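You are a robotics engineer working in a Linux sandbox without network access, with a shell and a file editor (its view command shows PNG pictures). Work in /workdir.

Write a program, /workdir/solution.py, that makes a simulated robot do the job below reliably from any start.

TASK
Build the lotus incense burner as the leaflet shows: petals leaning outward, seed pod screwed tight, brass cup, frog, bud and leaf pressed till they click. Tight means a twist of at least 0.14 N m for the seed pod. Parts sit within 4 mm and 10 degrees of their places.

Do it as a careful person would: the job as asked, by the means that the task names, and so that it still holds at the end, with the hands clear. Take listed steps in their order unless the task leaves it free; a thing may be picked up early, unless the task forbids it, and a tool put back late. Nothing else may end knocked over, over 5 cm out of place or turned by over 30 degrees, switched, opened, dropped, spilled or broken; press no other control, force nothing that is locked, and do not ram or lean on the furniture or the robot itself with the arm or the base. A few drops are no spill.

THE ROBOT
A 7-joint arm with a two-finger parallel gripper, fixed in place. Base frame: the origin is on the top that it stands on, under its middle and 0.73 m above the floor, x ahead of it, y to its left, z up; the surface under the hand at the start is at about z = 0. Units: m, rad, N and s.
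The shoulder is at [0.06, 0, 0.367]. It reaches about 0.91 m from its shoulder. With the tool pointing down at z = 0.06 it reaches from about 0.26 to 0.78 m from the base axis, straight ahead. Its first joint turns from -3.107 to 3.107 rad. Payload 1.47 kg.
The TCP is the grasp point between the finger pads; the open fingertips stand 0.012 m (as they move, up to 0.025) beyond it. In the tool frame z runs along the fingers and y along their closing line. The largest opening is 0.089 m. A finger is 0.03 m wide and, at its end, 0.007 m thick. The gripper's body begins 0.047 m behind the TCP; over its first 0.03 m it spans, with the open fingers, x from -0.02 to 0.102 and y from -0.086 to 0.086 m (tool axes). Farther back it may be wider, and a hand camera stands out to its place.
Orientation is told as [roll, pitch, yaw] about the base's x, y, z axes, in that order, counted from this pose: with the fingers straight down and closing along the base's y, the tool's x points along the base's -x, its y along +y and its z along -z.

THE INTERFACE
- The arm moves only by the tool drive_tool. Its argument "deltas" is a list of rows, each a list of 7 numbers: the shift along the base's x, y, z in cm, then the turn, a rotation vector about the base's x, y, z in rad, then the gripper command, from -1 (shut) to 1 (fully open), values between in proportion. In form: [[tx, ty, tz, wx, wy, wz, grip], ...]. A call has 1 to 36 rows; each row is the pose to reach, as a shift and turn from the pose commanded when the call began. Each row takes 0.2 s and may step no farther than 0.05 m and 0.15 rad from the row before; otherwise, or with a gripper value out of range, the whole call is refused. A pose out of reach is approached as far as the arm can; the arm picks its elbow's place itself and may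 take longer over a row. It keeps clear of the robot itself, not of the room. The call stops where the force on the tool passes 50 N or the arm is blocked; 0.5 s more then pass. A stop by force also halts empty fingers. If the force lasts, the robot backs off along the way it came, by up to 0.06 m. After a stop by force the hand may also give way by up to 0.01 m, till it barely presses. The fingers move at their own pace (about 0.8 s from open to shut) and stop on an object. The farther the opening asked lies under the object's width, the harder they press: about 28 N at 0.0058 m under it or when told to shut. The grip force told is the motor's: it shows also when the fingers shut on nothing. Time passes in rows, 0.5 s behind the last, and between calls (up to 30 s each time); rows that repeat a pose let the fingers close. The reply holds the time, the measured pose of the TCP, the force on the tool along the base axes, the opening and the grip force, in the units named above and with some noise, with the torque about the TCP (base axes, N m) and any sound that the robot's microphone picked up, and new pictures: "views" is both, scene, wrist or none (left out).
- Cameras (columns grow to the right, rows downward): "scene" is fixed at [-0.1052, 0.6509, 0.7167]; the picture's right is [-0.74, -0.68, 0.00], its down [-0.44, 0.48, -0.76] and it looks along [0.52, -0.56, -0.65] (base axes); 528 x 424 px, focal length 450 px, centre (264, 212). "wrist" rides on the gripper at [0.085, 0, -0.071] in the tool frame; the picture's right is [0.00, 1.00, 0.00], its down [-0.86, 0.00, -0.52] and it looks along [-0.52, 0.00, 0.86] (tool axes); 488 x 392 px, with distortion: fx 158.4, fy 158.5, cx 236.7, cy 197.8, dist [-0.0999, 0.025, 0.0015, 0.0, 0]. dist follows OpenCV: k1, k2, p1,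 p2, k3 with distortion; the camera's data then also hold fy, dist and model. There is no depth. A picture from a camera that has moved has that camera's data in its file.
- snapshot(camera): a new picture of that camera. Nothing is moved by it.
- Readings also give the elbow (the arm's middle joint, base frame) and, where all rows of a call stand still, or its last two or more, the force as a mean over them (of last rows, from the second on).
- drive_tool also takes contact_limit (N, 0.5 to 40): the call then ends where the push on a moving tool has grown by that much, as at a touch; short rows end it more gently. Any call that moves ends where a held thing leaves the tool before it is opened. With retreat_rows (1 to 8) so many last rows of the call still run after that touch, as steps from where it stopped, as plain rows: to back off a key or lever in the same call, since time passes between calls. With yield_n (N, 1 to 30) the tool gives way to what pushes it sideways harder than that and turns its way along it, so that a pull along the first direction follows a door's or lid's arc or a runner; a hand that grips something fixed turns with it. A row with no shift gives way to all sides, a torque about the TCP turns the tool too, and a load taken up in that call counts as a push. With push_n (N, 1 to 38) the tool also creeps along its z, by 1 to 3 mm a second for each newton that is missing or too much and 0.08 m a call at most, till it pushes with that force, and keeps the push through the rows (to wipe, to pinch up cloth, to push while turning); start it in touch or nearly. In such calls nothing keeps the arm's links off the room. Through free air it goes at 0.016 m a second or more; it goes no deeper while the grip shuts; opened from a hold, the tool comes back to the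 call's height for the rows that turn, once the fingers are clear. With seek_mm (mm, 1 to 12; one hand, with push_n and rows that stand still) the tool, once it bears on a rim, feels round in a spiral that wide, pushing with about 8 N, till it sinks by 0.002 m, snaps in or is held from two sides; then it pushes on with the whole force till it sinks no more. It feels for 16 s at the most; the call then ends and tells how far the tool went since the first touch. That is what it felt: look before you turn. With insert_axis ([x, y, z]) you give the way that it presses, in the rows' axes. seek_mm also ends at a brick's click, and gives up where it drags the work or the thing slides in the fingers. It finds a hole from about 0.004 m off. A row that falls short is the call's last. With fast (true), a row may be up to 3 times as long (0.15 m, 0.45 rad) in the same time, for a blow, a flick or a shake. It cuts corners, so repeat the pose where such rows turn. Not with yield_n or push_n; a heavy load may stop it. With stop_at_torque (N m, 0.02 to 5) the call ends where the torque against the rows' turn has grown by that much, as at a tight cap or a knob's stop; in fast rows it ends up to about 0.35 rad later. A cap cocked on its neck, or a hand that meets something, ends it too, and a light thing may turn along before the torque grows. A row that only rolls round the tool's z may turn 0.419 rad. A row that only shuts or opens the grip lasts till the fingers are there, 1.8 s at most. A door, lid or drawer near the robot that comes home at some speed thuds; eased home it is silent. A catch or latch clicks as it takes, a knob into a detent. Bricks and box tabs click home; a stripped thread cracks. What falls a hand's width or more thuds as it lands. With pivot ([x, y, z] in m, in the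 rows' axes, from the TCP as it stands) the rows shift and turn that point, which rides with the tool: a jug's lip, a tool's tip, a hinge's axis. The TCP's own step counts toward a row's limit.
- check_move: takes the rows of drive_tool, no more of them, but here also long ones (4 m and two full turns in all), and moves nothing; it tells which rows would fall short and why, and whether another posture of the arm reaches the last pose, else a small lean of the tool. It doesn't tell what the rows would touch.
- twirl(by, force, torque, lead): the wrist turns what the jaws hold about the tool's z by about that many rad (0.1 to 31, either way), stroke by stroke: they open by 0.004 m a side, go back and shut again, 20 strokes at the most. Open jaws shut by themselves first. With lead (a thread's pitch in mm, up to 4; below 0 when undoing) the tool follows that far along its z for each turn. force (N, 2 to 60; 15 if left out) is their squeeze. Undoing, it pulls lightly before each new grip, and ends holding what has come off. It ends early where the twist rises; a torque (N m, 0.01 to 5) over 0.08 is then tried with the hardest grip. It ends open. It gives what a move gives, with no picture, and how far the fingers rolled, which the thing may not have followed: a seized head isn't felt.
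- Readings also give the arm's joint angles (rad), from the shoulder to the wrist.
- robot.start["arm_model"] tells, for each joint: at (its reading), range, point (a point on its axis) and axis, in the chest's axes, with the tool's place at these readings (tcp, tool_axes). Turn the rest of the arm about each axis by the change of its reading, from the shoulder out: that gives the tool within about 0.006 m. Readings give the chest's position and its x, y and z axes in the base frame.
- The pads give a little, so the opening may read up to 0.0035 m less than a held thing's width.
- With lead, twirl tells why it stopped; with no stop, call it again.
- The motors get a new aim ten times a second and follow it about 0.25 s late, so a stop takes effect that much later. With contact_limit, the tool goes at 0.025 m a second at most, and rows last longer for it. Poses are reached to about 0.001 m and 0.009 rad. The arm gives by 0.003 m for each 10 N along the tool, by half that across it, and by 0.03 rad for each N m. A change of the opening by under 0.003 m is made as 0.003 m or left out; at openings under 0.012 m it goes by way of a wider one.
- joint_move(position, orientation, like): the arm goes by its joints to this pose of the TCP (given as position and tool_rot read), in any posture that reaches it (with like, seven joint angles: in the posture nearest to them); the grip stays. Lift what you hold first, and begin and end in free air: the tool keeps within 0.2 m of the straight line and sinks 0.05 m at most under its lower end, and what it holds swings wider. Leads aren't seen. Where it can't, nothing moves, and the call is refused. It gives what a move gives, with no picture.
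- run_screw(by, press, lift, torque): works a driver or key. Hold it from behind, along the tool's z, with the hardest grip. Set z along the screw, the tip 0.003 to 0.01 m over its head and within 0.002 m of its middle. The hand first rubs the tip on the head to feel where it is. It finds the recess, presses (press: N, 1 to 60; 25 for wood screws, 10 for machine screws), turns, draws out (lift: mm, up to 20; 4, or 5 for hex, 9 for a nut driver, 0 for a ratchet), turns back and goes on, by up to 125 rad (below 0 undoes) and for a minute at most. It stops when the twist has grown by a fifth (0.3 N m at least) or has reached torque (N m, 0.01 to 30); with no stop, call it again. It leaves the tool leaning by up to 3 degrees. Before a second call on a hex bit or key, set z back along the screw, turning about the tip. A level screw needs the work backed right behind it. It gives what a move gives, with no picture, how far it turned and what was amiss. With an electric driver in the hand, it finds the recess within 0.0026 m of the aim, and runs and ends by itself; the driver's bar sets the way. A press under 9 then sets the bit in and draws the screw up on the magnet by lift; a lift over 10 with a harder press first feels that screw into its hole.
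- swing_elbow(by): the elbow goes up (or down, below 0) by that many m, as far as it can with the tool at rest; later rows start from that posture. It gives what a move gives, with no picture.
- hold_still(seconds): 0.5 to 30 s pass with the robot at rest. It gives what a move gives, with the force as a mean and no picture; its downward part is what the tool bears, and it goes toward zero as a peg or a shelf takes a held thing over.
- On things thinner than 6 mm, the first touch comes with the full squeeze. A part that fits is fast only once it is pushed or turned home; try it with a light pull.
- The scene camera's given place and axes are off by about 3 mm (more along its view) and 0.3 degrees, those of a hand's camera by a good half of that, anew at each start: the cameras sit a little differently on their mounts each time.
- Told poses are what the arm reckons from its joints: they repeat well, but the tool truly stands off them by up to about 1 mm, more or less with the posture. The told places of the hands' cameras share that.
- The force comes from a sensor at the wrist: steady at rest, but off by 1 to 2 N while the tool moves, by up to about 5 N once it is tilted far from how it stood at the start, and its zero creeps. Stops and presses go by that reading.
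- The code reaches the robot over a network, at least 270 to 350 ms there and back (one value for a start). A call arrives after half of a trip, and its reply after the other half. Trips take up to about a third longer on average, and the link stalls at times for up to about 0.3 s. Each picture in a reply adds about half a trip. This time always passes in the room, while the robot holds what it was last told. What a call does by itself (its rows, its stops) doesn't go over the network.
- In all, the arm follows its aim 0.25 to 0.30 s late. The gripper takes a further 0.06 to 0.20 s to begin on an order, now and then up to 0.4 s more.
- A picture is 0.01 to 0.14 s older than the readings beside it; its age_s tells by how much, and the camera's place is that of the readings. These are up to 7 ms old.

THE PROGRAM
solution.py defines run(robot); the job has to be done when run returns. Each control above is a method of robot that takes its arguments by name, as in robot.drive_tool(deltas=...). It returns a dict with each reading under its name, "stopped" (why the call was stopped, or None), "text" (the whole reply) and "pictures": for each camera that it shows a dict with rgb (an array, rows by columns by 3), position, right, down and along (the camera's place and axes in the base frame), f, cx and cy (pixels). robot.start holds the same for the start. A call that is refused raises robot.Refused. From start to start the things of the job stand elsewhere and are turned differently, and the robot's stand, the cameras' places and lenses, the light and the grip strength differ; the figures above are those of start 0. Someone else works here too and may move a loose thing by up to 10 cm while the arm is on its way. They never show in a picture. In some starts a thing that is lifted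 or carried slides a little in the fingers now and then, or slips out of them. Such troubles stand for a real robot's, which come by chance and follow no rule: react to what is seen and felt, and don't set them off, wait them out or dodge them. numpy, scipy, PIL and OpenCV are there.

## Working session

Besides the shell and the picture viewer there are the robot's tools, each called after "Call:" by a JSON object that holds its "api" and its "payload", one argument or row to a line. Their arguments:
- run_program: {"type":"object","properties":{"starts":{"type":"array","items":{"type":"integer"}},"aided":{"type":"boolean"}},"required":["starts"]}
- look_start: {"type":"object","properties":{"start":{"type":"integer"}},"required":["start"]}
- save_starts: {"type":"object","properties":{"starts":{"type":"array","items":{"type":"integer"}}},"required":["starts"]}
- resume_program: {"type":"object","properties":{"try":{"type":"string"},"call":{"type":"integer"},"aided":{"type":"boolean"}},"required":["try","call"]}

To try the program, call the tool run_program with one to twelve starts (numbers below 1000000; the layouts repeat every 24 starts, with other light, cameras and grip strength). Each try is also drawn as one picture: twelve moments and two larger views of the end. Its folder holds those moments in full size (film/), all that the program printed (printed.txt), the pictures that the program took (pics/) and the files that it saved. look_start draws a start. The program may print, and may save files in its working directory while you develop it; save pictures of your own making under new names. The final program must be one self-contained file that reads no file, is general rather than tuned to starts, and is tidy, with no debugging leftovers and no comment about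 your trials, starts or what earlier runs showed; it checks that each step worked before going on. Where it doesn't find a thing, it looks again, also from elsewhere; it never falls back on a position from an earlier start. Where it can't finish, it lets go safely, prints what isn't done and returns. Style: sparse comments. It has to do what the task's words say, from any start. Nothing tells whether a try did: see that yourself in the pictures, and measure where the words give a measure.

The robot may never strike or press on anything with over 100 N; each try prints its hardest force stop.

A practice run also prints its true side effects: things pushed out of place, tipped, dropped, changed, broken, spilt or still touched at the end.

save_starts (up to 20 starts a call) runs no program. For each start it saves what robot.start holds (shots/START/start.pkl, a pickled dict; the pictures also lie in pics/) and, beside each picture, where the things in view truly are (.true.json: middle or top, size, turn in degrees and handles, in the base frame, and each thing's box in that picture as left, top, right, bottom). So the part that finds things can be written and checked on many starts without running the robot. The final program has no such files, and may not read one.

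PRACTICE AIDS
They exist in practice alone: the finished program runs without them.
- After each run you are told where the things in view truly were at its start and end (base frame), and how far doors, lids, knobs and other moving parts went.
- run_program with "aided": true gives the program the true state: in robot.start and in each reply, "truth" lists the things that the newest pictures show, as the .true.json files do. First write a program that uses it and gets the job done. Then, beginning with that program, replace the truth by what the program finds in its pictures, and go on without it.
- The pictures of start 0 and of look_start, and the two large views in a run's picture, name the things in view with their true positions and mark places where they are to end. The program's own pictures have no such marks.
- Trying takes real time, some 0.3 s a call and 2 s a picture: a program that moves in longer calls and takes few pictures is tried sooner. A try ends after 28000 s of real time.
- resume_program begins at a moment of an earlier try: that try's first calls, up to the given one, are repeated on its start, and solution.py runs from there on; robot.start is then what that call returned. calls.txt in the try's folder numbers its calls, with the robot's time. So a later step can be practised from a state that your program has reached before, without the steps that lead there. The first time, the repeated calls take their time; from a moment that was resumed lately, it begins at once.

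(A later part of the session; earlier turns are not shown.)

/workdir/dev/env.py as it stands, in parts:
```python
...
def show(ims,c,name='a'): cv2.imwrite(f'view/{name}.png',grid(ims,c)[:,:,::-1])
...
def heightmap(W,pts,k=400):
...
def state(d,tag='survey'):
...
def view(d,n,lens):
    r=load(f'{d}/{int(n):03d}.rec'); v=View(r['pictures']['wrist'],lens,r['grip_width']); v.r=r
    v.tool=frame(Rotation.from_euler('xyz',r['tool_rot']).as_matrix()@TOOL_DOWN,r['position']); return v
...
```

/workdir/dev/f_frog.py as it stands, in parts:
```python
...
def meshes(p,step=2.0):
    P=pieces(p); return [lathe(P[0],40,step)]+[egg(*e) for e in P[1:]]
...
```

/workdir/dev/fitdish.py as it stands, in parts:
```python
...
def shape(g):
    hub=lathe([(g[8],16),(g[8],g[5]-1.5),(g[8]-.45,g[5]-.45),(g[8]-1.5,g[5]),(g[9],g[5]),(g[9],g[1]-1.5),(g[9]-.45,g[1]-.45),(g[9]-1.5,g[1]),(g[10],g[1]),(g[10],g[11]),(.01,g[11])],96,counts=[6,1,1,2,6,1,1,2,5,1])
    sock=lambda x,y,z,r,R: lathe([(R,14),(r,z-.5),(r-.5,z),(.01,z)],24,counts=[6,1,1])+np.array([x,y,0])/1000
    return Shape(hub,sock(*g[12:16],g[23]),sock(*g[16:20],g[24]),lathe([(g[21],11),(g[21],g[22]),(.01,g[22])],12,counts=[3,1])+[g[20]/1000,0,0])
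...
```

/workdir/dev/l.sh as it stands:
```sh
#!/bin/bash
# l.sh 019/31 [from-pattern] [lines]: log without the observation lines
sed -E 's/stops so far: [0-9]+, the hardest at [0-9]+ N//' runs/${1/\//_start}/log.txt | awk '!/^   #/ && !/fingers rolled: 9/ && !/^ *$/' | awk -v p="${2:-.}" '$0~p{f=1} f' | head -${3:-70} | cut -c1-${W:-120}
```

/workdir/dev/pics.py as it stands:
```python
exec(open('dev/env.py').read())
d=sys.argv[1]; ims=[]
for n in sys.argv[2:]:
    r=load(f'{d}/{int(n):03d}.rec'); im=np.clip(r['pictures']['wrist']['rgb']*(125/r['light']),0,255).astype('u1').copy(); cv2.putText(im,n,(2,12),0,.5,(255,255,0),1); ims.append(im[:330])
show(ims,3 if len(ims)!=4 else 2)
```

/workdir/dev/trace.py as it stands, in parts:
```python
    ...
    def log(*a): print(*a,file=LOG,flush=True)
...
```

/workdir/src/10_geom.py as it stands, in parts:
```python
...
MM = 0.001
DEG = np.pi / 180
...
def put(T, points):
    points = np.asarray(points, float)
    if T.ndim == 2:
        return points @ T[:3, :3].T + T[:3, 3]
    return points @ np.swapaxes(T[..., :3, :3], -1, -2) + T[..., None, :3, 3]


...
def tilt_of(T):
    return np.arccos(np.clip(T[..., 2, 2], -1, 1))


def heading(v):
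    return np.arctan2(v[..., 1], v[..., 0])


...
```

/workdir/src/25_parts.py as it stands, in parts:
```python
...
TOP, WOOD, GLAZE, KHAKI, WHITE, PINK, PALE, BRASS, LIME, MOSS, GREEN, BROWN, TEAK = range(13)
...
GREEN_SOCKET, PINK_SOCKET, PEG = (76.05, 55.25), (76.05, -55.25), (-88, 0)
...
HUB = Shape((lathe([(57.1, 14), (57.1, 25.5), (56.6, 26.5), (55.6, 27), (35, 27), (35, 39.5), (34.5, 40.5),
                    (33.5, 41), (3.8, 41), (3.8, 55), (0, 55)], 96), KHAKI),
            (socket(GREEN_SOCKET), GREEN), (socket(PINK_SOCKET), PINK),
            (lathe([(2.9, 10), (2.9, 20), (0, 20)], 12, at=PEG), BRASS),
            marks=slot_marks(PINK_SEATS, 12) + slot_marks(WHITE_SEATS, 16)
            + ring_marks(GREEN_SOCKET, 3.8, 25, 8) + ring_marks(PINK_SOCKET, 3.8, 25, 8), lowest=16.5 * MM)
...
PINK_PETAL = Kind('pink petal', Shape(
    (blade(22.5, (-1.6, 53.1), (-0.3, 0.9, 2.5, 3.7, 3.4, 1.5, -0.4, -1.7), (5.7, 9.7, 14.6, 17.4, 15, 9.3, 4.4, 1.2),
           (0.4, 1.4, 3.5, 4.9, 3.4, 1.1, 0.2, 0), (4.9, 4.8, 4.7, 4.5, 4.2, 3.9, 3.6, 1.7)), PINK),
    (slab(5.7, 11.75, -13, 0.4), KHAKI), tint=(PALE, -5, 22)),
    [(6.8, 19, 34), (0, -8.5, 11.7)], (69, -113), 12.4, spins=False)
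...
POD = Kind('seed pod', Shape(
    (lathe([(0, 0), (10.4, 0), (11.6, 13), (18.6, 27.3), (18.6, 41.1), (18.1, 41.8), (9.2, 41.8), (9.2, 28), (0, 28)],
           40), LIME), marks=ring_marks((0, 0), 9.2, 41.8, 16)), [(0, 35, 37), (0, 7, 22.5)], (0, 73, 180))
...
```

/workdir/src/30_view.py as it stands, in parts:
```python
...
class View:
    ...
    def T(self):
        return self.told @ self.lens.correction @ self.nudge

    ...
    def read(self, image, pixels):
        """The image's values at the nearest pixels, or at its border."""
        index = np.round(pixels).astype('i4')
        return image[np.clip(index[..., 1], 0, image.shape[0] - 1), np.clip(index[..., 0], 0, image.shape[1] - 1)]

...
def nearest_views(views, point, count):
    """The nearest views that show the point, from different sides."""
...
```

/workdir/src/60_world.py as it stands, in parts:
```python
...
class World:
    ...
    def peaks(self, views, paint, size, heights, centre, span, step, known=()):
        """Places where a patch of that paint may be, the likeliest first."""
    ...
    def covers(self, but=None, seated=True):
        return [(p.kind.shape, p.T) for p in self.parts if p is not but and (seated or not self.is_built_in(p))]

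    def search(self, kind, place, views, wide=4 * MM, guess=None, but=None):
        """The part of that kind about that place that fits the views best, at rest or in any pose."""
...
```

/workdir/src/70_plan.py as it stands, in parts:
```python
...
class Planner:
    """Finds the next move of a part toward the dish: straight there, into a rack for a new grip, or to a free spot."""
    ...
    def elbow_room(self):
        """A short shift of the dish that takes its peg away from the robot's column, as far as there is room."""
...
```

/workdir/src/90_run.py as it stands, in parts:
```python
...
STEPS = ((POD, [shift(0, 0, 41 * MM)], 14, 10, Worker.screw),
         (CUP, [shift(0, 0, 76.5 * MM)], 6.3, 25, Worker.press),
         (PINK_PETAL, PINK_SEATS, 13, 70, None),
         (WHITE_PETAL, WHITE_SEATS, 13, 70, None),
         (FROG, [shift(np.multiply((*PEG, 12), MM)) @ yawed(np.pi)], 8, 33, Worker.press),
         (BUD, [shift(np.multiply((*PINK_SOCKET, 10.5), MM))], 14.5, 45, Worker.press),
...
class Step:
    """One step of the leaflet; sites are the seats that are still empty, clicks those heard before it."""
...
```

View /workdir/view/b.png

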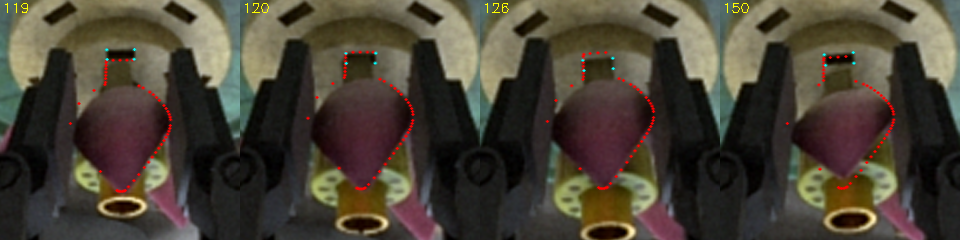

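```bash
cd /workdir; export OMP_NUM_THREADS=1; cat > dev/t81.py <<'E'
exec(open('dev/env.py').read())
np.set_printoptions(precision=3,suppress=True,linewidth=150)
d='runs/031_start81'; W,K=state(d,'028'); W.snags=[]
p=[p for p in W.parts if p.kind is POD][0]; st=Step(W.dish,0,*STEPS[0]); P=Planner(K,st,p,W.q)
print(P.elbow_room(),W.dish.T[:3,3]); a=heightmap(W,K.points,700)[100:560,200:850]
W,K=state(d,'277'); show([a,heightmap(W,K.points,700)[100:560,200:850]],2,'b')
for r in sorted(glob.glob('runs/03[01]_start*')):
    W,K=state(r); W2,_=state(r,'end'); peg=put(W.dish.T,np.multiply((*PEG,0),MM)); print(r[-2:],W.dish.T[:2,3],peg[:2],round(norm(peg-W.chain.foot),3),(W2.dish.T-W.dish.T)[:2,3])
d='runs/031_start82'; W,K=state(d,'160'); V=[view(d,n,W.lens) for n in (155,156,157)]
W.parts=[p for p in W.parts if norm(p.T[:2,3]-(.526,.204))>.02]
size=2*norm(np.ptp(PINK_PETAL.shape.meshes[0].reshape(-1,3),axis=0))/3
pl=W.peaks(V,PINK,size,[.008,.02,.034,.048],np.array([.4,.2,0]),.25,size/6,W.covers()+[(HUB,W.dish.T)])
for x in pl[:7]:
    s=W.search(PINK_PETAL,x,nearest_views(V,x,3),.12*size+.002); print(x,s.T[:3,3],round(tilt_of(s.T)/DEG),round(s.merit,2),round(s.support,2),round(s.visible))
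E
python dev/t81.py; python dev/pics.py runs/031_start82 155 156 157; python - <<'E'
import cv2,numpy as np
a,b=cv2.imread('/workdir/view/a.png'),cv2.imread('/workdir/view/b.png'); w=max(a.shape[1],b.shape[1])
cv2.imwrite('/workdir/view/a.png',np.vstack([np.pad(x,((0,0),(0,w-x.shape[1]),(0,0))) for x in (a,b)]))
E
cat runs/03[012]_start*/log.txt | grep -E "^#[0-9]+ c" | awk '{k=$4; m=$(NF-1); sub("m","",m); if(m<0.62) print k,$(NF-3),m}' | sort | tr '\n' ';'
```

```text
[0.034 0.013 0.   ] [ 0.269  0.041 -0.001]
72 [0.285 0.034] [0.197 0.038] 0.142 [ 0.003 -0.003]
73 [ 0.305 -0.109] [ 0.238 -0.051] 0.186 [ 0.001 -0.   ]
74 [ 0.213 -0.242] [ 0.151 -0.18 ] 0.202 [-0.001  0.003]
75 [0.264 0.067] [0.176 0.064] 0.133 [0.002 0.001]
76 [0.292 0.274] [0.204 0.267] 0.303 [-0.    -0.001]
77 [0.319 0.181] [0.231 0.182] 0.249 [-0.001 -0.   ]
78 [ 0.293 -0.191] [ 0.235 -0.125] 0.215 [-0.007  0.027]
79 [0.286 0.197] [0.198 0.196] 0.24 [0.    0.001]
80 [0.318 0.118] [0.23  0.121] 0.209 [-0.     0.002]
81 [0.269 0.041] [0.181 0.046] 0.13 [0.001 0.001]
82 [0.34  0.183] [0.252 0.177] 0.261 [-0.001 -0.   ]
83 [0.351 0.091] [0.263 0.086] 0.221 [ 0.    -0.001]
84 [0.336 0.065] [0.248 0.065] 0.199 [-0.002 -0.001]
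85 [0.326 0.089] [0.238 0.086] 0.198 [-0.  0.]
86 [0.318 0.075] [0.322 0.163] 0.308 [-0.     0.001]
87 [0.29  0.183] [0.203 0.172] 0.224 [ 0. -0.]
[0.514 0.351 0.034] [0.502 0.345 0.046] 113 0.52 0.69 24
[0.507 0.329 0.02 ] [0.537 0.358 0.017] 66 0.37 0.67 34
[0.499 0.351 0.048] [0.517 0.343 0.019] 43 0.4 0.62 32
[0.522 0.307 0.048] [0.509 0.341 0.017] 24 0.22 0.51 50
[0.507 0.069 0.048] [0.508 0.067 0.046] 133 0.24 0.49 74
[0.522 0.232 0.048] [0.525 0.207 0.023] 25 0.32 0.54 33
[0.514 0.21  0.048] [0.525 0.211 0.018] 17 0.41 0.65 24
brass t1 0.61;bud t0 0.56;bud t0 0.59;bud t0 0.59;bud t0 0.60;bud t1 0.59;bud t1 0.59;bud t1 0.60;incense t0 0.42;incense t1 0.44;incense t1 0.58;incense t15 0.23;incense t18 0.24;incense t19 0.47;incense t20 0.37;incense t27 0.47;incense t28 0.37;incense t28 0.43;incense t3 0.58;leaf t74 0.58;pink t11 0.33;pink t147 0.24;pink t148 0.20;pink t151 0.21;pink t154 0.30;pink t160 0.20;pink t19 0.34;pink t34 0.31;pink t35 0.38;pink t35 0.40;pink t36 0.31;pink t38 0.33;pink t41 0.30;pink t45 0.52;pink t46 0.36;pink t63 0.52;pink t65 0.53;pink t67 0.58;pink t68 0.56;pink t69 0.26;pink t69 0.28;pink t69 0.28;pink t69 0.31;pink t69 0.61;pink t72 0.57;white t1 0.60;white t2 0.48;white t2 0.48;white t2 0.50;white t2 0.50;white t2 0.52;white t2 0.53;white t2 0.55;white t2 0.56;white t2 0.57;white t2 0.59;white t2 0.60;white t3 0.41;white t3 0.43;white t3 0.51;white t49 0.57;white t51 0.57;white t51 0.61;white t52 0.56;white t53 0.46;white t53 0.53;white t59 0.54;white t73 0.55;
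```

View /workdir/view/a.png

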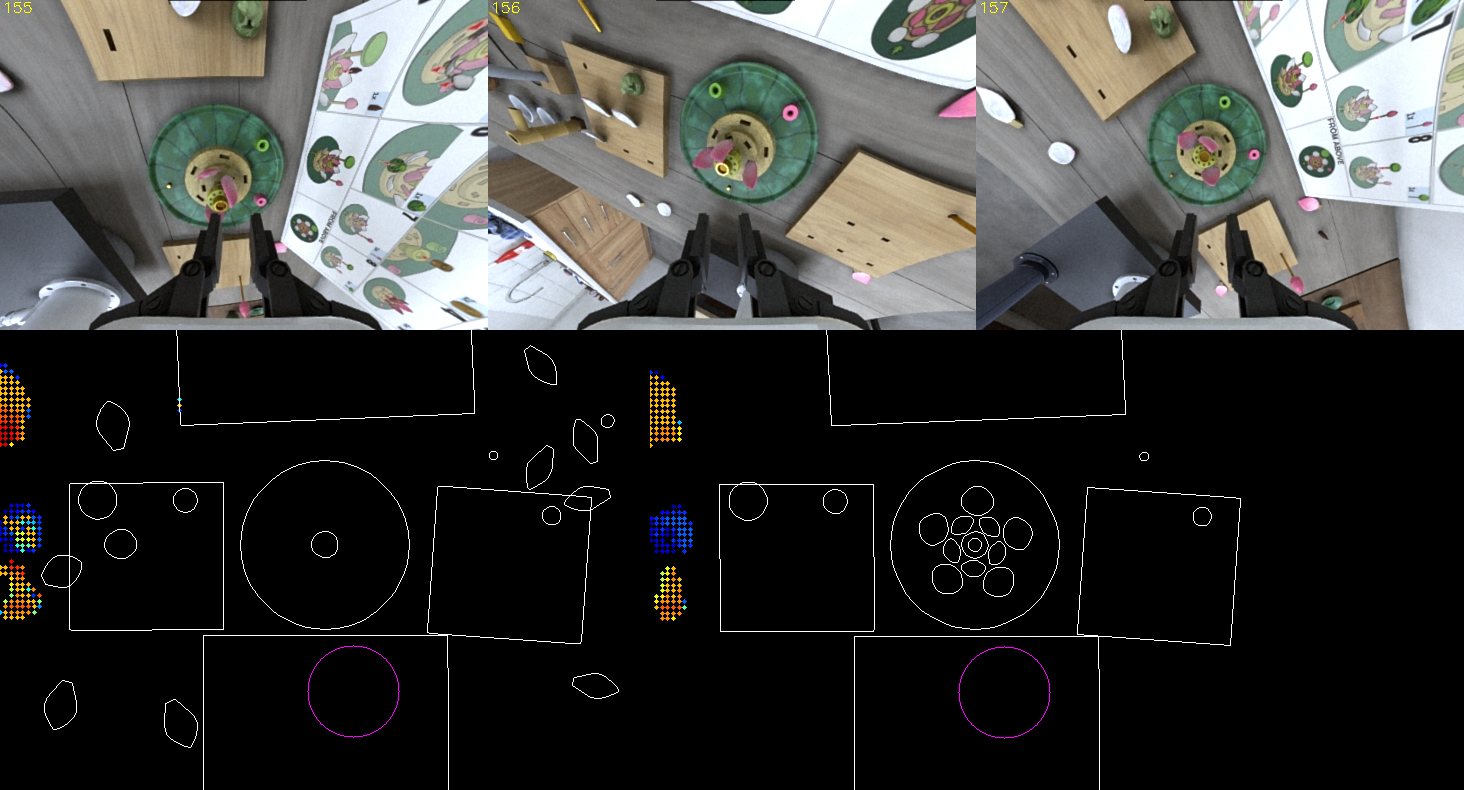

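```bash
cd /workdir; export OMP_NUM_THREADS=1; sed -n '66,86p' runs/031_start81/calls.txt | tr '\n' ';'; echo; dev/l.sh 031/81 '^#28' 8; dev/l.sh 031/78 'tight' 3; grep -n "board" src/*.py | cut -c1-170; sed -n '/def hand_mask/,/^    def pixels/p;/def shows/,/^$/p;/^def votes/,/^$/p;/^def likeness/,/^def fit/p' src/30_view.py | head -120; python - <<'E'
exec(open('dev/env.py').read())
for r in sorted(glob.glob('runs/031_start*')):
    W,K=state(r); print(r[-2:],(W.leaflet[:3,3]*1000).round(),round(heading(W.leaflet[:3,0])/DEG,1),(inv(W.leaflet)@W.wall)[0,3].round(3),round(heading(W.wall[:3,0])/DEG,1), (put(inv(W.leaflet),W.dish.T[:3,3])*1000).round())
E
```

```text
66 187.8 s twirl;67 227.6 s twirl;68 242.4 s twirl;69 244.5 s drive_tool;70 246.2 s drive_tool;71 248.0 s drive_tool;72 249.7 s drive_tool;73 251.4 s drive_tool;74 253.2 s drive_tool;75 254.9 s drive_tool;76 256.2 s drive_tool;77 257.7 s drive_tool;78 259.7 s drive_tool;79 262.2 s drive_tool;80 264.0 s drive_tool;81 266.8 s joint_move;82 268.1 s drive_tool;83 270.8 s joint_move;84 271.9 s drive_tool;85 275.4 s joint_move;86 276.5 s drive_tool;
#28 c60 t141 seed pod 269,41,45 t1 y-4 m0.77 v2
  down #29 lean 0 part -0.2,-0.3,5.4 r -0.5,1.3,0.6
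     fingers rolled: 0.698 stopped: the twist at the wrist rose to the torque asked for
  tight True [0.05, -0.03, 0.23] [-3.1 -0.8  8.1] 7
TICK seed pod #32 c85 t272
#35 c89 t280 brass cup 446,-363,-2 t2 y-4 m0.76 v2
  plan 0.9 dish 270,42,76 t0 y-3 lean 23 23 pad 8,0,23  out 1s
  held #38 w18.0 s0.75 7.5,-0.6,22.6 -3,-0,2
  tight True [-0.06, 0.28, 0.24] [-0.8 -1.6  0.2] 16
TICK seed pod #32 c93 t279
#35 c98 t287 brass cup -92,-422,-1 t3 y-30 m0.81 v2
src/30_view.py:4:    """What all pictures share: the camera's true seat, the colour of the light and the leaflet's board."""
src/30_view.py:9:        self.board = None
src/30_view.py:74:        if self.lens.board is not None:
src/30_view.py:75:            eye, local = put(inv(self.lens.board), self.T[:3, 3]), put(inv(self.lens.board), points)
src/60_world.py:140:        """The leaflet's board, which faces the dish, and the wall behind it."""
src/60_world.py:141:        self.lens.board = None
src/60_world.py:147:        board = pitched(28.5 * DEG)
src/60_world.py:148:        inner = put(board, np.vstack([lattice([0], across, [0.007]), sides * (1, 0.203, 1)]))
src/60_world.py:149:        outer = np.vstack([lattice([-0.012], across, [0]), put(board, sides * (1, 0.222, 1))])
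src/60_world.py:153:        self.lens.board = self.leaflet @ pitched(28.5 * DEG)
src/65_clutter.py:48:        board = put(world.lens.board, lattice([-0.002], np.arange(-0.21, 0.211, 0.007), np.arange(0, 0.302, 0.007)))
src/65_clutter.py:52:        return Space(world.chain, [put(T, shape.points) for shape, T in things], [self.points, board, base, wall],
    def hand_mask(self):
        """Where the picture shows the hand, or ends."""
        def make():
            mask = np.zeros(self.rgb.shape[:2], 'u1')
            to_camera = inv(CAMERA @ self.lens.correction)
            blocks = hand_blocks(self.opening, self.opening)[:5]
            for (x0, x1, y0, y1, z), back in zip(blocks, np.r_[blocks[1:4, 4] - 2 * MM, -0.075, -0.09]):
                for side in (1, -1):
                    corners = lattice((x0, x1), np.linspace(y0, y1, 4) * side, np.linspace(back, z, 4))
                    corners = self.project(put(to_camera, corners))
                    cv2.fillConvexPoly(mask, cv2.convexHull(np.round(corners).astype('i4')), 1)
            mask[:3], mask[:, 0], mask[:, -1], mask[int(0.79 * len(mask)):] = 1, 1, 1, 1
            return cv2.dilate(mask, np.ones((3, 3), 'u1')) > 0
        return self.kept('hand', make)

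    def shows(self, points, pixels):
    def shows(self, points, pixels):
        """Whether the points are hidden neither by the hand nor by the leaflet."""
        """Whether the points are hidden neither by the hand nor by the leaflet."""
        free = ~self.read(self.hand_mask(), pixels)
        free = ~self.read(self.hand_mask(), pixels)
        if self.lens.board is not None:
        if self.lens.board is not None:
            eye, local = put(inv(self.lens.board), self.T[:3, 3]), put(inv(self.lens.board), points)
            eye, local = put(inv(self.lens.board), self.T[:3, 3]), put(inv(self.lens.board), points)
            hit = eye + (local - eye) * (eye[0] / (eye[0] - local[..., :1] + 1e-9))
            hit = eye + (local - eye) * (eye[0] / (eye[0] - local[..., :1] + 1e-9))
            free = free & ~((local[..., 0] * eye[0] < 0) & (np.abs(hit[..., 1]) < 0.215) & (hit[..., 2] < 0.305))
            free = free & ~((local[..., 0] * eye[0] < 0) & (np.abs(hit[..., 1]) < 0.215) & (hit[..., 2] < 0.305))
        return free
        return free


    def tones(self):
        """Per pixel two log colour ratios and the log brightness, all against the table top's."""
        def make():
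            logs = np.log(cv2.GaussianBlur(self.rgb.astype('f4'), (0, 0), 0.6) / self.lens.light.astype('f4') + 0.08)
            red, blue, level = logs[..., 0] - logs[..., 1], logs[..., 2] - logs[..., 1], logs.mean(-1)
            plain = (np.hypot(red, blue) < 0.08) & (np.abs(level) < 0.7) & ~self.hand_mask()
            small = (slice(None, None, 4),) * 2
            weight, around = plain[small].astype('f4'), 0.08
            for _ in range(3):
                total = cv2.GaussianBlur(weight, (0, 0), 7) + 0.02
                around = (cv2.GaussianBlur(weight * level[small], (0, 0), 7) + 0.02 * np.mean(around)) / total
                weight = plain[small] / (1 + ((level[small] - around) / 0.12) ** 4)
            return np.dstack([red, blue, level - cv2.resize(around, level.shape[::-1])])
        return self.kept('tones', make)

    def paint(self, paint, blur=0.0):
        """How much each pixel looks like that paint, from 0 to 1."""
        def make():
            if blur:
                return cv2.GaussianBlur(self.paint(paint), (0, 0), blur)
            red, blue, level = np.moveaxis(self.tones(), -1, 0)
            hue, slack, low, high, dim, bright = PAINTS[paint]
            strength = np.hypot(red, blue)
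            off = np.abs((np.arctan2(blue, red) - hue * DEG + np.pi) % (2 * np.pi) - np.pi)
            misfit = np.square(np.maximum(off - slack * DEG, 0) * strength / (0.015 + 0.06 * strength)) * (slack < 90)
            misfit += np.square((strength - np.clip(strength, low, high)) / (0.02 + 0.18 * low))
            misfit += np.square((level - np.clip(level, dim, bright)) / 0.09)
            return np.exp(-0.5 * misfit).astype('f4')
        return self.kept((paint, blur), make)

    def edges(self, at, normal, reach):
        """Offset along each normal of the nearest clear edge, and how clear it is."""
        steps = np.arange(-reach - 2, reach + 2.01, 0.5)
        line, side = at[:, None] + steps[:, None] * normal[:, None], normal[:, None, ::-1] * (0.7, -0.7)
        image = self.kept('image', lambda: self.rgb.astype('f4') * np.float32(110 / self.lens.light))
        profile = sum(cv2.remap(image, (line + s * side).astype('f4'), None, cv2.INTER_CUBIC,
                                borderMode=cv2.BORDER_REPLICATE) for s in (-1, 0, 1)) / 3
        slope, steps = profile[:, 2:] - profile[:, :-2], steps[2:-2]
        grey = slope.mean(-1, keepdims=True)
        strength = np.sqrt(grey[..., 0] ** 2 + 3 * ((slope - grey) ** 2).sum(-1))
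        left, peak, right = strength[:, :-2], strength[:, 1:-1], strength[:, 2:]
        merit = (peak >= right) & (peak > left) & (np.abs(steps) <= reach)
        merit = merit * np.sqrt(peak) * np.minimum(peak / 8, 1) * np.exp(-0.6 * (steps / reach) ** 2)
        best = merit.argmax(1)
        left, peak, right = (a[np.arange(len(at)), best] for a in (left, peak, right))
        offset = steps[best] + 0.25 * (left - right) / np.minimum(left - 2 * peak + right, -1e-6)
        found = merit.max(1) > 0
        return offset * found, np.clip((peak - 2) / 12, 0, 1) * found


def twist(x):
    return pose(x[3:], x[:3])


def spread(T, slide, lift, tip, spin):
    """Covariance of a pose, in its own axes, from deviations along and about the level and upright axes."""
    axes = np.kron(np.eye(2), T[:3, :3])
    return axes.T @ np.diag(np.square([slide, slide, lift, tip, tip, spin])) @ axes


def fit(shape, T, prior, views, reaches, covers=(), ground=None, slack=0.25 * MM, calibrate=False):
    """Fits a shape's edges to the views, past the covers (shape, pose) and above the ground.

    Each view may be nudged by the slack, and may show the shape swollen by a part of a pixel.
    Returns the pose, the length of the visible outline and the share of it that lies on edges.
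    """
    if not views:
        return T, 0.0, 0.0
    size = 12 + 7 * len(views)
    lens, start, seat = views[0].lens, T, views[0].lens.correction
    stiffness = np.diag(1 / np.square(np.r_[np.ones(6), np.repeat((2 * MM, 0.004) if calibrate else (1e-7, 1e-7), 3),
                                            np.tile([slack] * 3 + [2.5 * slack] * 3 + [0.35], len(views))]))
    stiffness[:6, :6] = inv(prior)
    x, visible, support = np.zeros(size), 0.0, 0.0
    masks = [cover_masks(view, covers, put(T, shape.centre), shape.size) for view in views]
    for reach in reaches:
        rows, misses, weights, visible, support = [], [], [], 0.0, 0.0
        for k, (view, mask) in enumerate(zip(views, masks)):
            points, normal, length = shape.outline(view, T)
            world, first = put(T, points), 12 + 7 * k
            at, depth = view.pixels(world), norm(world - view.T[:3, 3], axis=1)
            seen = view.shows(world, at) & (view.read(mask, at) > depth)
            if ground:
                seen &= ~sunk(world, ground)
            if seen.sum() < 4:
                continue
            points, normal, length, world, at = (a[seen] for a in (points, normal, length, world, at))
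78 [ 420. -295.    2.] -44.6 0.197 -45.0 [-164.  -15.   -5.]
79 [496. 179.   1.] -0.1 0.205 0.1 [-210.   17.   -4.]
80 [486. 118.  -0.] 3.3 0.217 -0.1 [-168.   10.   -2.]
81 [450.  37.   0.] 2.2 0.205 -0.0 [-180.   11.   -2.]
82 [495. 193.   2.] -1.4 0.206 0.1 [-155.  -13.   -4.]
83 [497.  81.   2.] -0.0 0.209 -0.3 [-145.   10.   -4.]
84 [498.  92.   3.] -0.5 0.205 0.1 [-162.  -29.   -6.]
85 [497.  80.   1.] -0.1 0.205 -0.0 [-171.    9.   -3.]
86 [494. 126.   2.] -1.5 0.21 -0.1 [-174.  -55.   -6.]
87 [491. 177.   2.] 1.5 0.211 0.2 [-200.   10.   -5.]
```

```bash
cd /workdir
for s in 78 83 86 87; do echo == $s; sed -E 's/stops so far.*//' runs/031_start$s/log.txt | awk '/^#[0-9]+ c|plan|held/{if($0~/^#/){n=0}; b[n++]=$0; next} /^   #/{b[n++]=$0} /white petal does not go in/{for(i=0;i<n;i++) if(i<7|| (b[i]~/L3/)) print substr(b[i],1,78); exit}'; done
```

```text
== 78
#205 c517 t1191 white petal 404,-17,20 t0 y-44 m0.94 v2
  plan -0.2 dish 238,-158,27 t0 y173 lean 6 6 pad 0,0,13  in 0s
  held #208 w45.2 s0.84 -0.5,-0.1,12.3 0,4,0
   #209 h80.8 -0.0,-0.0 r 0.1,2.8,-0.5 s86 f92/119 F 1,1,-0 
   #210 h35.2 0.0,0.2 r 0.0,0.1,-0.2 s91 f86/119 F 0,1,-0 
   #211 h17.5 -1.8,0.9 r 0.8,6.5,0.4 s65 f82/107 F 0,1,-0 
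   #212 h14.0 0.1,-0.1 r 0.3,-0.6,0.1 s78 f82/108 F 1,1,0 L3
   #214 h14.0 -0.6,0.0 r -0.0,0.1,-1.1 s77 f83/110 F 0,1,1 L3
   #216 h12.2 -1.9,-0.3 r -0.1,0.6,1.2 s87 f85/107 F 0,1,0 L3
   #219 h13.9 -0.8,0.2 r -0.0,0.0,0.6 s80 f81/108 F 0,1,0 L3
   #221 h14.1 0.9,-0.2 r -0.1,0.0,1.1 s80 f84/104 F 1,1,0 L3
   #223 h12.3 -1.8,-0.1 r 0.1,0.1,1.7 s86 f82/108 F 1,1,0 L3
   #226 h12.4 -1.7,-1.0 r -0.3,-0.2,2.2 s85 f78/105 F 1,1,0 L3
   #229 h14.0 -0.6,-1.4 r -0.1,-0.0,1.1 s80 f82/105 F 0,1,0 L3
   #231 h13.2 -2.6,0.4 r 0.1,0.1,0.7 s83 f82/107 F 0,1,0 L3
   #233 h12.0 -1.7,-0.6 r 0.3,0.7,0.7 s86 f82/108 F -0,1,1 L3
   #236 h13.2 -2.1,-1.1 r 0.2,-0.2,3.6 s86 f81/100 F 0,1,0 L3
   #238 h11.7 -1.3,-0.3 r -0.4,-0.2,-1.3 s86 f82/108 F 1,1,1 L3
== 83
#196 c489 t1158 white petal 89,407,9 t51 y71 m0.91 v2
  plan 3.2 rack 228,343,20 t0 y-180 lean 9 42 pad 4,0,18  out 2s
  held #199 w44.7 s0.71 3.7,0.5,18.8 -2,-1,5
   #200 h77.4 -1.1,2.6 r 1.7,1.2,-4.9 s75 f96/76 F -0,-0,1 
   #201 h35.8 0.6,0.4 r -0.0,0.3,-0.1 s73 f95/73 F -0,0,1 
   #202 h16.5 0.1,0.1 r 0.1,-0.6,-0.2 s81 f93/72 F -0,0,0 
   #203 h12.1 -0.3,-0.0 r -0.0,-0.1,0.3 s79 f93/72 F -0,-0,1 L3
   #206 h12.2 0.2,0.0 r -0.0,0.0,-0.6 s76 f92/72 F -1,0,1 L3
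   #209 h12.2 0.1,-0.2 r 0.4,0.3,-0.1 s78 f92/72 F -0,0,1 L3
   #212 h10.7 -0.5,1.0 r -0.2,0.1,1.1 s79 f93/72 F -1,-0,1 L3
   #215 h12.5 -1.7,-0.5 r -0.2,0.0,1.1 s78 f94/75 F -1,0,1 L3
   #218 h10.5 -0.3,1.3 r 0.1,0.2,1.1 s81 f94/72 F -1,-0,1 L3
   #221 h10.7 -0.3,0.9 r -0.1,-0.3,1.6 s79 f95/72 F -0,-0,1 L3
   #224 h10.6 -0.3,1.1 r 0.2,0.3,1.6 s78 f95/72 F -0,-0,1 L3
   #227 h10.3 -0.2,1.1 r -0.2,0.1,-0.3 s76 f93/72 F -0,-0,1 L3
   #230 h10.2 -0.1,1.1 r -0.1,0.5,-2.0 s74 f92/79 F -0,-0,1 L3
   #233 h11.2 -0.5,1.9 r -0.1,0.2,3.0 s76 f94/74 F -0,-0,1 L3
   #236 h12.2 0.4,1.4 r -0.1,-0.1,3.0 s78 f94/72 F -0,0,1 L3
== 86
#242 c649 t1506 white petal 279,362,29 t51 y160 m0.90 v2
  plan 2.3 dish 346,112,27 t0 y52 lean 63 12 pad -7,-0,19  in 3s
  held #245 w45.1 s0.76 -7.1,0.3,17.9 0,1,2
   #246 h81.0 -1.3,1.1 r -0.4,2.0,-1.9 s90 f92/113 F -0,0,0 
   #247 h34.8 0.1,0.5 r -0.3,-0.9,0.1 s93 f81/108 F -0,0,0 
   #248 h16.9 -0.6,-0.5 r -0.0,0.5,-0.1 s86 f82/100 F -0,0,0 
   #249 h11.2 -0.5,0.3 r 0.5,-0.3,-0.2 s89 f82/101 F -0,-0,1 L3
   #253 h9.3 1.2,0.1 r -0.0,-0.1,-0.7 s94 f78/91 F -0,1,1 L3
   #257 h10.3 1.2,0.1 r -0.1,-0.7,0.1 s97 f79/93 F -0,0,-0 L3
   #260 h10.1 1.5,0.2 r 0.4,-0.8,0.0 s97 f81/93 F -0,0,0 L3
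   #263 h12.4 0.3,-0.0 r -0.2,0.0,0.3 s96 f82/100 F 0,0,0 L3
   #266 h9.7 1.9,0.2 r -0.2,0.0,-0.2 s93 f77/92 F 0,1,0 L3
   #269 h10.1 1.5,-0.1 r 0.2,0.4,-1.4 s93 f80/93 F -0,1,-0 L3
   #273 h8.4 1.9,0.4 r -0.1,-0.2,-0.8 s94 f78/91 F 0,0,-0 L3
   #276 h8.5 1.9,0.7 r 0.0,0.2,-0.9 s93 f77/87 F 1,1,-0 L3
   #280 h8.8 1.8,0.6 r -0.3,-0.2,-0.7 s95 f79/89 F 0,-0,-0 L3
   #284 h8.1 1.5,0.7 r -0.3,0.1,-1.1 s88 f78/89 F 1,-0,-0 L3
   #289 h9.7 1.6,0.7 r 0.0,0.1,-0.2 s91 f77/91 F 1,-0,1 L3
== 87
#270 c663 t1674 white petal 83,456,10 t51 y-41 m0.92 v2
  plan 3.1 rack 237,520,20 t0 y-1 lean 3 54 pad -4,0,16  out 2s
  held #273 w44.9 s0.68 -3.8,1.1,16.4 3,0,-3
   #274 h78.1 1.6,-3.1 r -0.8,-0.5,4.4 s80 f96/203 F -0,-0,0 
   #275 h35.1 0.2,-0.5 r -0.2,0.4,0.2 s79 f96/247 F -0,-0,-0 
   #276 h17.6 -0.7,0.6 r 0.3,0.7,0.0 s75 f96/257 F -1,-0,0 
   #277 h12.9 0.8,0.6 r -0.1,-0.7,-0.0 s80 f96/251 F -0,-0,1 L3
   #279 h12.8 -0.5,0.1 r 0.1,0.0,-0.0 s78 f95/255 F -0,-0,0 L3
   #281 h12.7 0.6,0.4 r -0.2,-0.4,-0.0 s80 f95/253 F -0,-0,0 L3
   #283 h11.1 0.4,-1.3 r 0.1,0.0,-0.5 s78 f94/258 F -0,-0,0 L3
   #286 h12.9 0.1,0.4 r -0.0,0.5,-0.0 s80 f95/251 F -0,-0,0 L3
   #288 h11.2 0.2,-1.2 r -0.2,-0.0,-0.0 s80 f94/254 F -0,-0,0 L3
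   #291 h11.3 0.0,-1.3 r -0.1,0.4,-0.9 s82 f96/259 F 0,-1,-0 L3
   #294 h12.8 -0.5,-0.8 r 0.3,-0.2,-3.0 s79 f96/268 F -0,-0,0 L3
   #296 h11.6 0.7,-1.1 r -0.2,-0.7,-0.5 s77 f95/251 F -1,-1,0 L3
   #299 h10.6 0.6,-1.4 r 0.0,-0.2,1.3 s80 f95/243 F -1,-1,-0 L3
   #302 h10.3 0.7,-1.5 r -0.1,-0.2,2.8 s78 f94/228 F 0,-1,0 L3
   #305 h9.8 0.6,-1.7 r -0.1,-0.0,4.4 s72 f95/223 F -0,-1,-0 L3
```

```bash
cd /workdir; for f in runs/03[012]_start*/log.txt; do awk -v s=${f:14:2} '/^#[0-9]+ c/{k=$4} /plan [0-9-]/{if(p)print p,n; p=""; n=0; if(k=="leaf"||k=="bud"){p=s" "k" "$2" "$3; for(i=1;i<=NF;i++) if($i=="lean") p=p" "$(i+1)"/"$(i+2)}} /L3$/{n++} END{if(p)print p,n}' $f; done | tr '\n' ';'
```

```text
74 bud 0.1 dish 6/0 1;74 leaf 2.4 dish 61/15 1;76 bud 0.1 dish 1/0 2;76 leaf 6.7 spot 38/20 0;76 leaf 1.1 dish 53/23 1;76 leaf 8.0 spot 45/64 0;76 leaf 1.5 dish 45/30 1;77 bud 0.1 dish 6/0 0;77 bud -0.2 dish None/8 0;77 bud 1.0 dish 61/0 0;77 bud 1.3 dish 63/0 0;77 bud 1.2 dish 72/0 0;77 bud 1.7 dish 73/0 0;77 bud 2.2 dish 73/0 0;77 bud 2.7 dish 73/0 0;77 bud 3.2 dish 74/0 0;77 bud 3.7 dish 74/0 0;77 bud 4.8 dish 75/0 0;77 bud 5.3 dish 75/0 0;77 bud 6.0 dish 67/7 0;77 bud 6.6 dish 50/37 0;77 bud 4.9 spot 21/2 0;77 bud 0.9 dish 38/45 0;77 bud -1.1 dish None/43 0;77 bud -1.6 dish None/43 0;77 bud -1.1 dish None/44 0;77 bud -1.1 dish None/45 0;77 bud -1.6 dish None/44 0;77 bud 6.7 spot 3/21 0;77 bud 5.5 spot 26/9 0;77 bud 0.8 dish 39/45 1;77 leaf 5.7 spot 25/25 0;77 leaf 1.2 dish 44/30 1;78 bud 0.1 dish 17/15 1;78 leaf 4.6 rack 24/60 12;78 leaf 2.9 rack None/57 4;78 leaf 0.0 dish 0/0 1;83 bud 0.1 dish 6/0 1;83 leaf 0.1 dish 2/0 1;84 bud 0.1 dish 6/0 1;84 leaf 5.2 rack 33/60 12;84 leaf 3.0 rack None/58 0;84 leaf 3.2 rack None/59 12;84 leaf 3.3 spot None/24 0;84 leaf 0.8 dish 53/23 1;86 bud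 0.2 dish 25/23 1;86 leaf 0.1 dish 7/8 1;87 bud 0.1 dish 1/0 2;87 leaf 0.0 dish 3/0 1;84 bud 0.1 dish 6/0 2;84 leaf 5.5 rack 33/60 12;84 leaf 3.1 rack None/59 4;84 leaf 0.1 dish 6/0 1;
```

```bash
cd /workdir; for s in 78 83 86 87; do echo == $s; sed -E 's/stops so far.*//' runs/031_start$s/log.txt | awk '/white petal does not go in/{f=1} f&&(/plan|seated|TICK|L[35]$|^#/||/not go/){print substr($0,1,78); n++} f&&(/seated/||n>16){exit}'; done; echo; sed -n '/#249 /,/#262 /p' runs/031_start86/log.txt | cut -c1-70
```

```text
== 78
! #240 c577 advance the white petal does not go in
  replan 2.0 rack 535,11,20 t0 y-44 lean None 2 pad -4,0,13  in 3s
   #245 h12.4 -0.9,-0.5 r -0.4,-0.2,0.1 s71 f91/149 F 1,1,0 L3
   #246 h12.4 -0.5,-0.7 r -0.6,0.7,0.3 s71 f92/140 F 1,0,0 L5
   #248 h12.0 0.0,0.3 r 0.6,0.2,-0.3 s56 f92/138 F 0,1,1 L3
   #249 h11.9 0.5,0.2 r 0.6,0.4,-0.2 s73 f93/135 F 1,0,1 L5
   #251 h11.4 1.2,-0.2 r -0.2,-0.6,-0.0 s56 f90/125 F 1,1,0 L3
   #252 h11.0 1.6,-0.4 r -0.5,-0.3,0.1 s54 f92/121 F 1,-0,1 L5
   #254 h11.0 1.9,-0.0 r 0.2,-1.8,1.6 s63 f93/118 F 1,0,1 L3
   #255 h11.0 2.3,-0.6 r 0.0,-1.7,1.7 s55 f93/117 F 1,0,1 L5
   #257 h10.4 2.8,0.3 r -0.3,-1.0,0.8 s52 f92/118 F 1,0,1 L3
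   #258 h8.8 3.7,-0.3 r -1.3,1.1,1.7 s51 f92/121 F 1,1,1 L5
   #260 h10.3 0.5,-0.2 r -0.2,-0.4,2.1 s48 f94/127 F 1,1,0 L3
   #261 h9.9 0.9,0.2 r -0.1,-0.3,2.0 s46 f93/128 F 1,1,0 L5
   #263 h9.9 1.7,0.8 r 0.1,-1.5,-0.2 s49 f93/118 F 1,1,1 L3
   #264 h9.5 1.8,1.4 r 0.2,-1.7,-0.4 s46 f93/119 F 1,0,1 L5
   #266 h9.8 3.3,1.0 r -0.2,-0.8,-0.5 s47 f93/98 F 1,-0,0 L3
== 83
! #238 c553 advance the white petal does not go in
  replan 2.3 rack 228,271,20 t0 y-180 lean None 45 pad 3,1,19  out 3s
   #243 h12.3 -0.3,0.3 r 0.3,-0.0,0.2 s80 f93/72 F -0,-0,1 L3
   #244 h12.2 -0.2,0.5 r 0.3,-0.1,0.2 s81 f93/72 F -0,-0,1 L5
   #246 h12.7 -0.7,-0.8 r -0.3,0.5,-0.3 s80 f92/72 F -0,-0,1 L3
   #248 h12.4 0.4,0.2 r 0.3,0.1,0.2 s80 f92/72 F -0,-0,1 L3
   #249 h12.3 0.2,0.0 r 0.4,0.2,0.2 s78 f92/72 F -0,-0,1 L5
   #251 h12.1 -0.1,-1.7 r -0.3,0.6,0.3 s78 f93/71 F -0,0,1 L3
   #252 h12.1 -0.1,-1.7 r -0.3,0.6,0.2 s79 f94/71 F -0,-0,1 L5
   #254 h12.2 0.3,0.0 r -0.1,0.1,0.3 s77 f91/72 F -1,0,1 L3
   #255 h12.1 -0.0,-0.1 r -0.0,0.3,0.2 s77 f91/72 F -0,0,1 L5
   #257 h12.1 -0.3,-0.5 r 0.1,-0.1,-0.9 s78 f91/71 F -1,0,1 L3
   #258 h12.4 -0.5,-0.4 r 0.0,-0.0,-0.9 s79 f89/72 F -0,-0,1 L5
   #260 h12.1 0.3,-0.7 r -0.1,0.6,-0.4 s78 f91/72 F -0,0,1 L3
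   #261 h12.1 0.2,-0.8 r -0.0,0.7,-0.4 s76 f91/72 F -1,0,1 L5
   #263 h12.0 0.9,0.7 r 0.1,-0.1,1.0 s78 f92/72 F -1,0,1 L3
   #264 h12.0 1.2,0.8 r 0.1,-0.1,1.0 s79 f92/72 F -1,-0,1 L5
== 86
! #291 c722 advance the white petal does not go in
  replan 2.2 rack 228,420,20 t0 y180 lean None 7 pad -7,0,18  in 3s
   #296 h11.0 -0.4,0.3 r -0.0,-0.6,0.1 s81 f89/140 F 0,1,1 L3
   #297 h11.0 -0.2,0.4 r 0.2,-0.9,-0.0 s83 f91/139 F 0,1,1 L5
   #299 h11.0 -0.2,-0.2 r -0.1,0.1,0.6 s80 f92/140 F 0,0,1 L3
   #300 h11.0 -0.1,-0.3 r -0.2,0.0,0.6 s84 f92/143 F 0,0,1 L5
   #302 h10.6 0.1,0.5 r 0.3,-0.9,-1.0 s82 f92/135 F 0,1,0 L3
   #303 h7.9 0.2,-0.1 r 0.2,-1.0,-1.1 s83 f88/133 F -0,0,-0 L5
   #304 h6.6 0.1,-0.1 r 0.2,-0.9,-1.2 s84 f87/133 F -0,1,-2 L5
   #305 h5.4 0.2,-0.0 r 0.1,-1.0,-1.2 s84 f94/132 F 0,0,-1 L5
   #306 h4.4 0.1,-0.0 r 0.2,-0.9,-1.3 s84 f90/128 F 0,0,-1 L5
   #307 h3.4 0.1,0.1 r 0.2,-0.8,-1.3 s82 f91/129 F 0,0,-0 L5
   #308 h2.8 -0.1,0.1 r 0.2,-0.8,-1.3 s84 f92/129 F 0,0,-0 L5
  seated #311 s0.94 m0.59/0.62 0.9,0.1,1.2 r 0.8,1.5,0.0
== 87
! #307 c722 advance the white petal does not go in
  replan 2.3 rack 234,447,21 t0 y-1 lean None 55 pad -5,1,16  out 4s
   #312 h0.2 0.3,0.3 r 0.1,0.4,0.2 s89 f96/256 F -0,-1,0 L3
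  seated #315 s0.93 m0.96/0.97 0.6,0.1,0.1 r 0.1,0.2,0.1

   #249 h11.2 -0.5,0.3 r 0.5,-0.3,-0.2 s89 f82/101 F -0,-0,1 L3
   #250 h10.3 1.2,0.1 r 0.4,-0.3,0.0 s95 f81/94 F -0,0,0 L5
   #251 h10.1 1.2,0.2 r 0.4,-0.3,-0.1 s96 f77/92 F 0,0,0 L5
   #252 h16.1 -0.1,0.3 r 0.3,0.0,-0.0 s91 f82/99 F -0,0,0 
   #253 h9.3 1.2,0.1 r -0.0,-0.1,-0.7 s94 f78/91 F -0,1,1 L3
   #254 h8.3 1.2,0.0 r -0.1,-0.2,-0.9 s96 f76/86 F 0,1,-0 L5
   #255 h8.3 1.2,0.0 r -0.1,-0.2,-0.9 s94 f79/86 F 0,1,1 L5
   #256 h16.2 -0.0,0.3 r -0.1,0.1,-0.6 s89 f80/100 F 0,0,-0 
   #257 h10.3 1.2,0.1 r -0.1,-0.7,0.1 s97 f79/93 F -0,0,-0 L3
   #258 h10.3 1.3,0.2 r -0.1,-0.6,-0.0 s96 f78/93 F 0,0,1 L5
   #259 h15.7 0.7,0.0 r -0.2,0.2,0.1 s90 f80/100 F 0,0,0 
   #260 h10.1 1.5,0.2 r 0.4,-0.8,0.0 s97 f81/93 F -0,0,0 L3
   #261 h9.9 1.7,0.2 r 0.4,-0.9,-0.0 s97 f79/92 F -0,0,0 L5
   #262 h15.6 1.4,0.3 r 0.4,-0.8,0.1 s89 f80/103 F 0,0,-0 
```

```bash
cd /workdir; cat > dev/t_yaw.py <<'E'
import glob,re,sys
rows=[]
for f in sorted(sum((glob.glob(f'runs/{r}_start*/log.txt') for r in sys.argv[1:]),[])):
    cur=None
    for l in open(f):
        m=re.match(r'#(\d+) c\d+ t\d+ (\w+) petal \S+ t(\d+)',l)
        if m: kind,tilt=m[2],int(m[3])
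        elif l.startswith('#'): kind=None
        m=re.match(r'  held #(\d+) w(\S+) s(\S+)',l)
        if m and kind: cur=dict(s=f[5:8]+'/'+f.split('start')[1][:-8],n=m[1],kind=kind,tilt=tilt,sup=m[3],obs=[]); rows.append(cur); continue
        m=re.match(r'   #\d+ h(\S+) (\S+),(\S+) r (\S+),(\S+),(\S+) s(\d+).*?(L\d)?\s*$',l)
        if m and cur: cur['obs'].append([float(x) for x in m.groups()[:7]]+[m[8]])
        elif l.startswith(('!','  seated','#')): cur=None
for r in rows:
    o=r['obs']; p=[x for x in o if x[7]=='L3']
    if not p: continue
    r['p']=len(p); r['in']=o[-1][0]<3.5
    if len(p)>3 or abs(o[0][5])>2.5:
        best=min(p,key=lambda x:x[0]); print(r['s'],r['n'],r['kind'],'t',r['tilt'],r['sup'],'first y,roll,yaw',o[0][2],o[0][3],o[0][5],'pecks',len(p),'best h,x,y,roll,yaw',*best[:4],best[5],'IN' if r['in'] else '')
import collections
for k in('pink','white'):
    for ly in(0,1): print(k,ly,sorted(collections.Counter(r['p'] for r in rows if 'p' in r and r['kind']==k and (r['tilt']>10)==ly).items()))
E
python dev/t_yaw.py 031 032
```

```text
031/78 84 pink t 70 0.77 first y,roll,yaw 0.2 0.0 -0.6 pecks 5 best h,x,y,roll,yaw 3.2 -0.8 -0.2 -0.0 -0.1 IN
031/78 208 white t 0 0.84 first y,roll,yaw -0.0 0.1 -0.5 pecks 12 best h,x,y,roll,yaw 11.7 -1.3 -0.3 -0.4 -1.3 
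031/78 347 white t 2 0.79 first y,roll,yaw -1.7 -2.6 -2.7 pecks 1 best h,x,y,roll,yaw 1.1 -0.8 0.3 0.3 0.1 IN
031/79 105 pink t 1 0.84 first y,roll,yaw 0.2 0.3 2.8 pecks 1 best h,x,y,roll,yaw 8.5 -0.5 -0.3 0.5 -0.1 IN
031/80 188 white t 51 0.77 first y,roll,yaw 1.4 2.5 -2.7 pecks 3 best h,x,y,roll,yaw 1.4 0.8 0.4 0.3 -0.8 IN
031/82 116 pink t 3 0.93 first y,roll,yaw 0.6 0.7 -0.2 pecks 12 best h,x,y,roll,yaw 10.9 1.9 -0.3 -0.0 -0.2 
031/82 288 pink t 69 0.79 first y,roll,yaw 0.6 -0.3 -0.9 pecks 5 best h,x,y,roll,yaw 9.8 -1.4 0.4 -0.2 0.3 
031/83 199 white t 51 0.71 first y,roll,yaw 2.6 1.7 -4.9 pecks 12 best h,x,y,roll,yaw 10.2 -0.1 1.1 -0.1 -2.0 
031/85 93 pink t 69 0.87 first y,roll,yaw 1.0 0.0 0.4 pecks 8 best h,x,y,roll,yaw 10.5 -2.1 -0.3 0.2 0.8 
031/86 245 white t 51 0.76 first y,roll,yaw 1.1 -0.4 -1.9 pecks 12 best h,x,y,roll,yaw 8.1 1.5 0.7 -0.3 -1.1 
031/86 347 white t 50 0.73 first y,roll,yaw -0.8 -0.2 1.5 pecks 5 best h,x,y,roll,yaw 10.6 0.9 -0.1 0.4 -0.1 IN
031/87 63 pink t 69 0.89 first y,roll,yaw 0.9 -1.0 -0.3 pecks 10 best h,x,y,roll,yaw 1.1 0.4 0.2 0.2 -0.1 IN
031/87 199 pink t 70 0.86 first y,roll,yaw -0.2 -0.0 0.1 pecks 7 best h,x,y,roll,yaw 1.2 0.2 -0.2 -0.1 1.1 IN
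031/87 273 white t 51 0.68 first y,roll,yaw -3.1 -0.8 4.4 pecks 12 best h,x,y,roll,yaw 9.8 0.6 -1.7 -0.1 4.4 
032/84 104 pink t 68 0.85 first y,roll,yaw 0.4 1.2 3.8 pecks 12 best h,x,y,roll,yaw 11.5 -0.8 -0.3 0.3 1.0 
pink 0 [(1, 50), (2, 1), (12, 1)]
pink 1 [(1, 39), (2, 3), (3, 1), (5, 2), (7, 1), (8, 1), (10, 1), (12, 1)]
white 0 [(1, 31), (12, 1)]
white 1 [(1, 22), (2, 2), (3, 1), (5, 1), (12, 3)]
```

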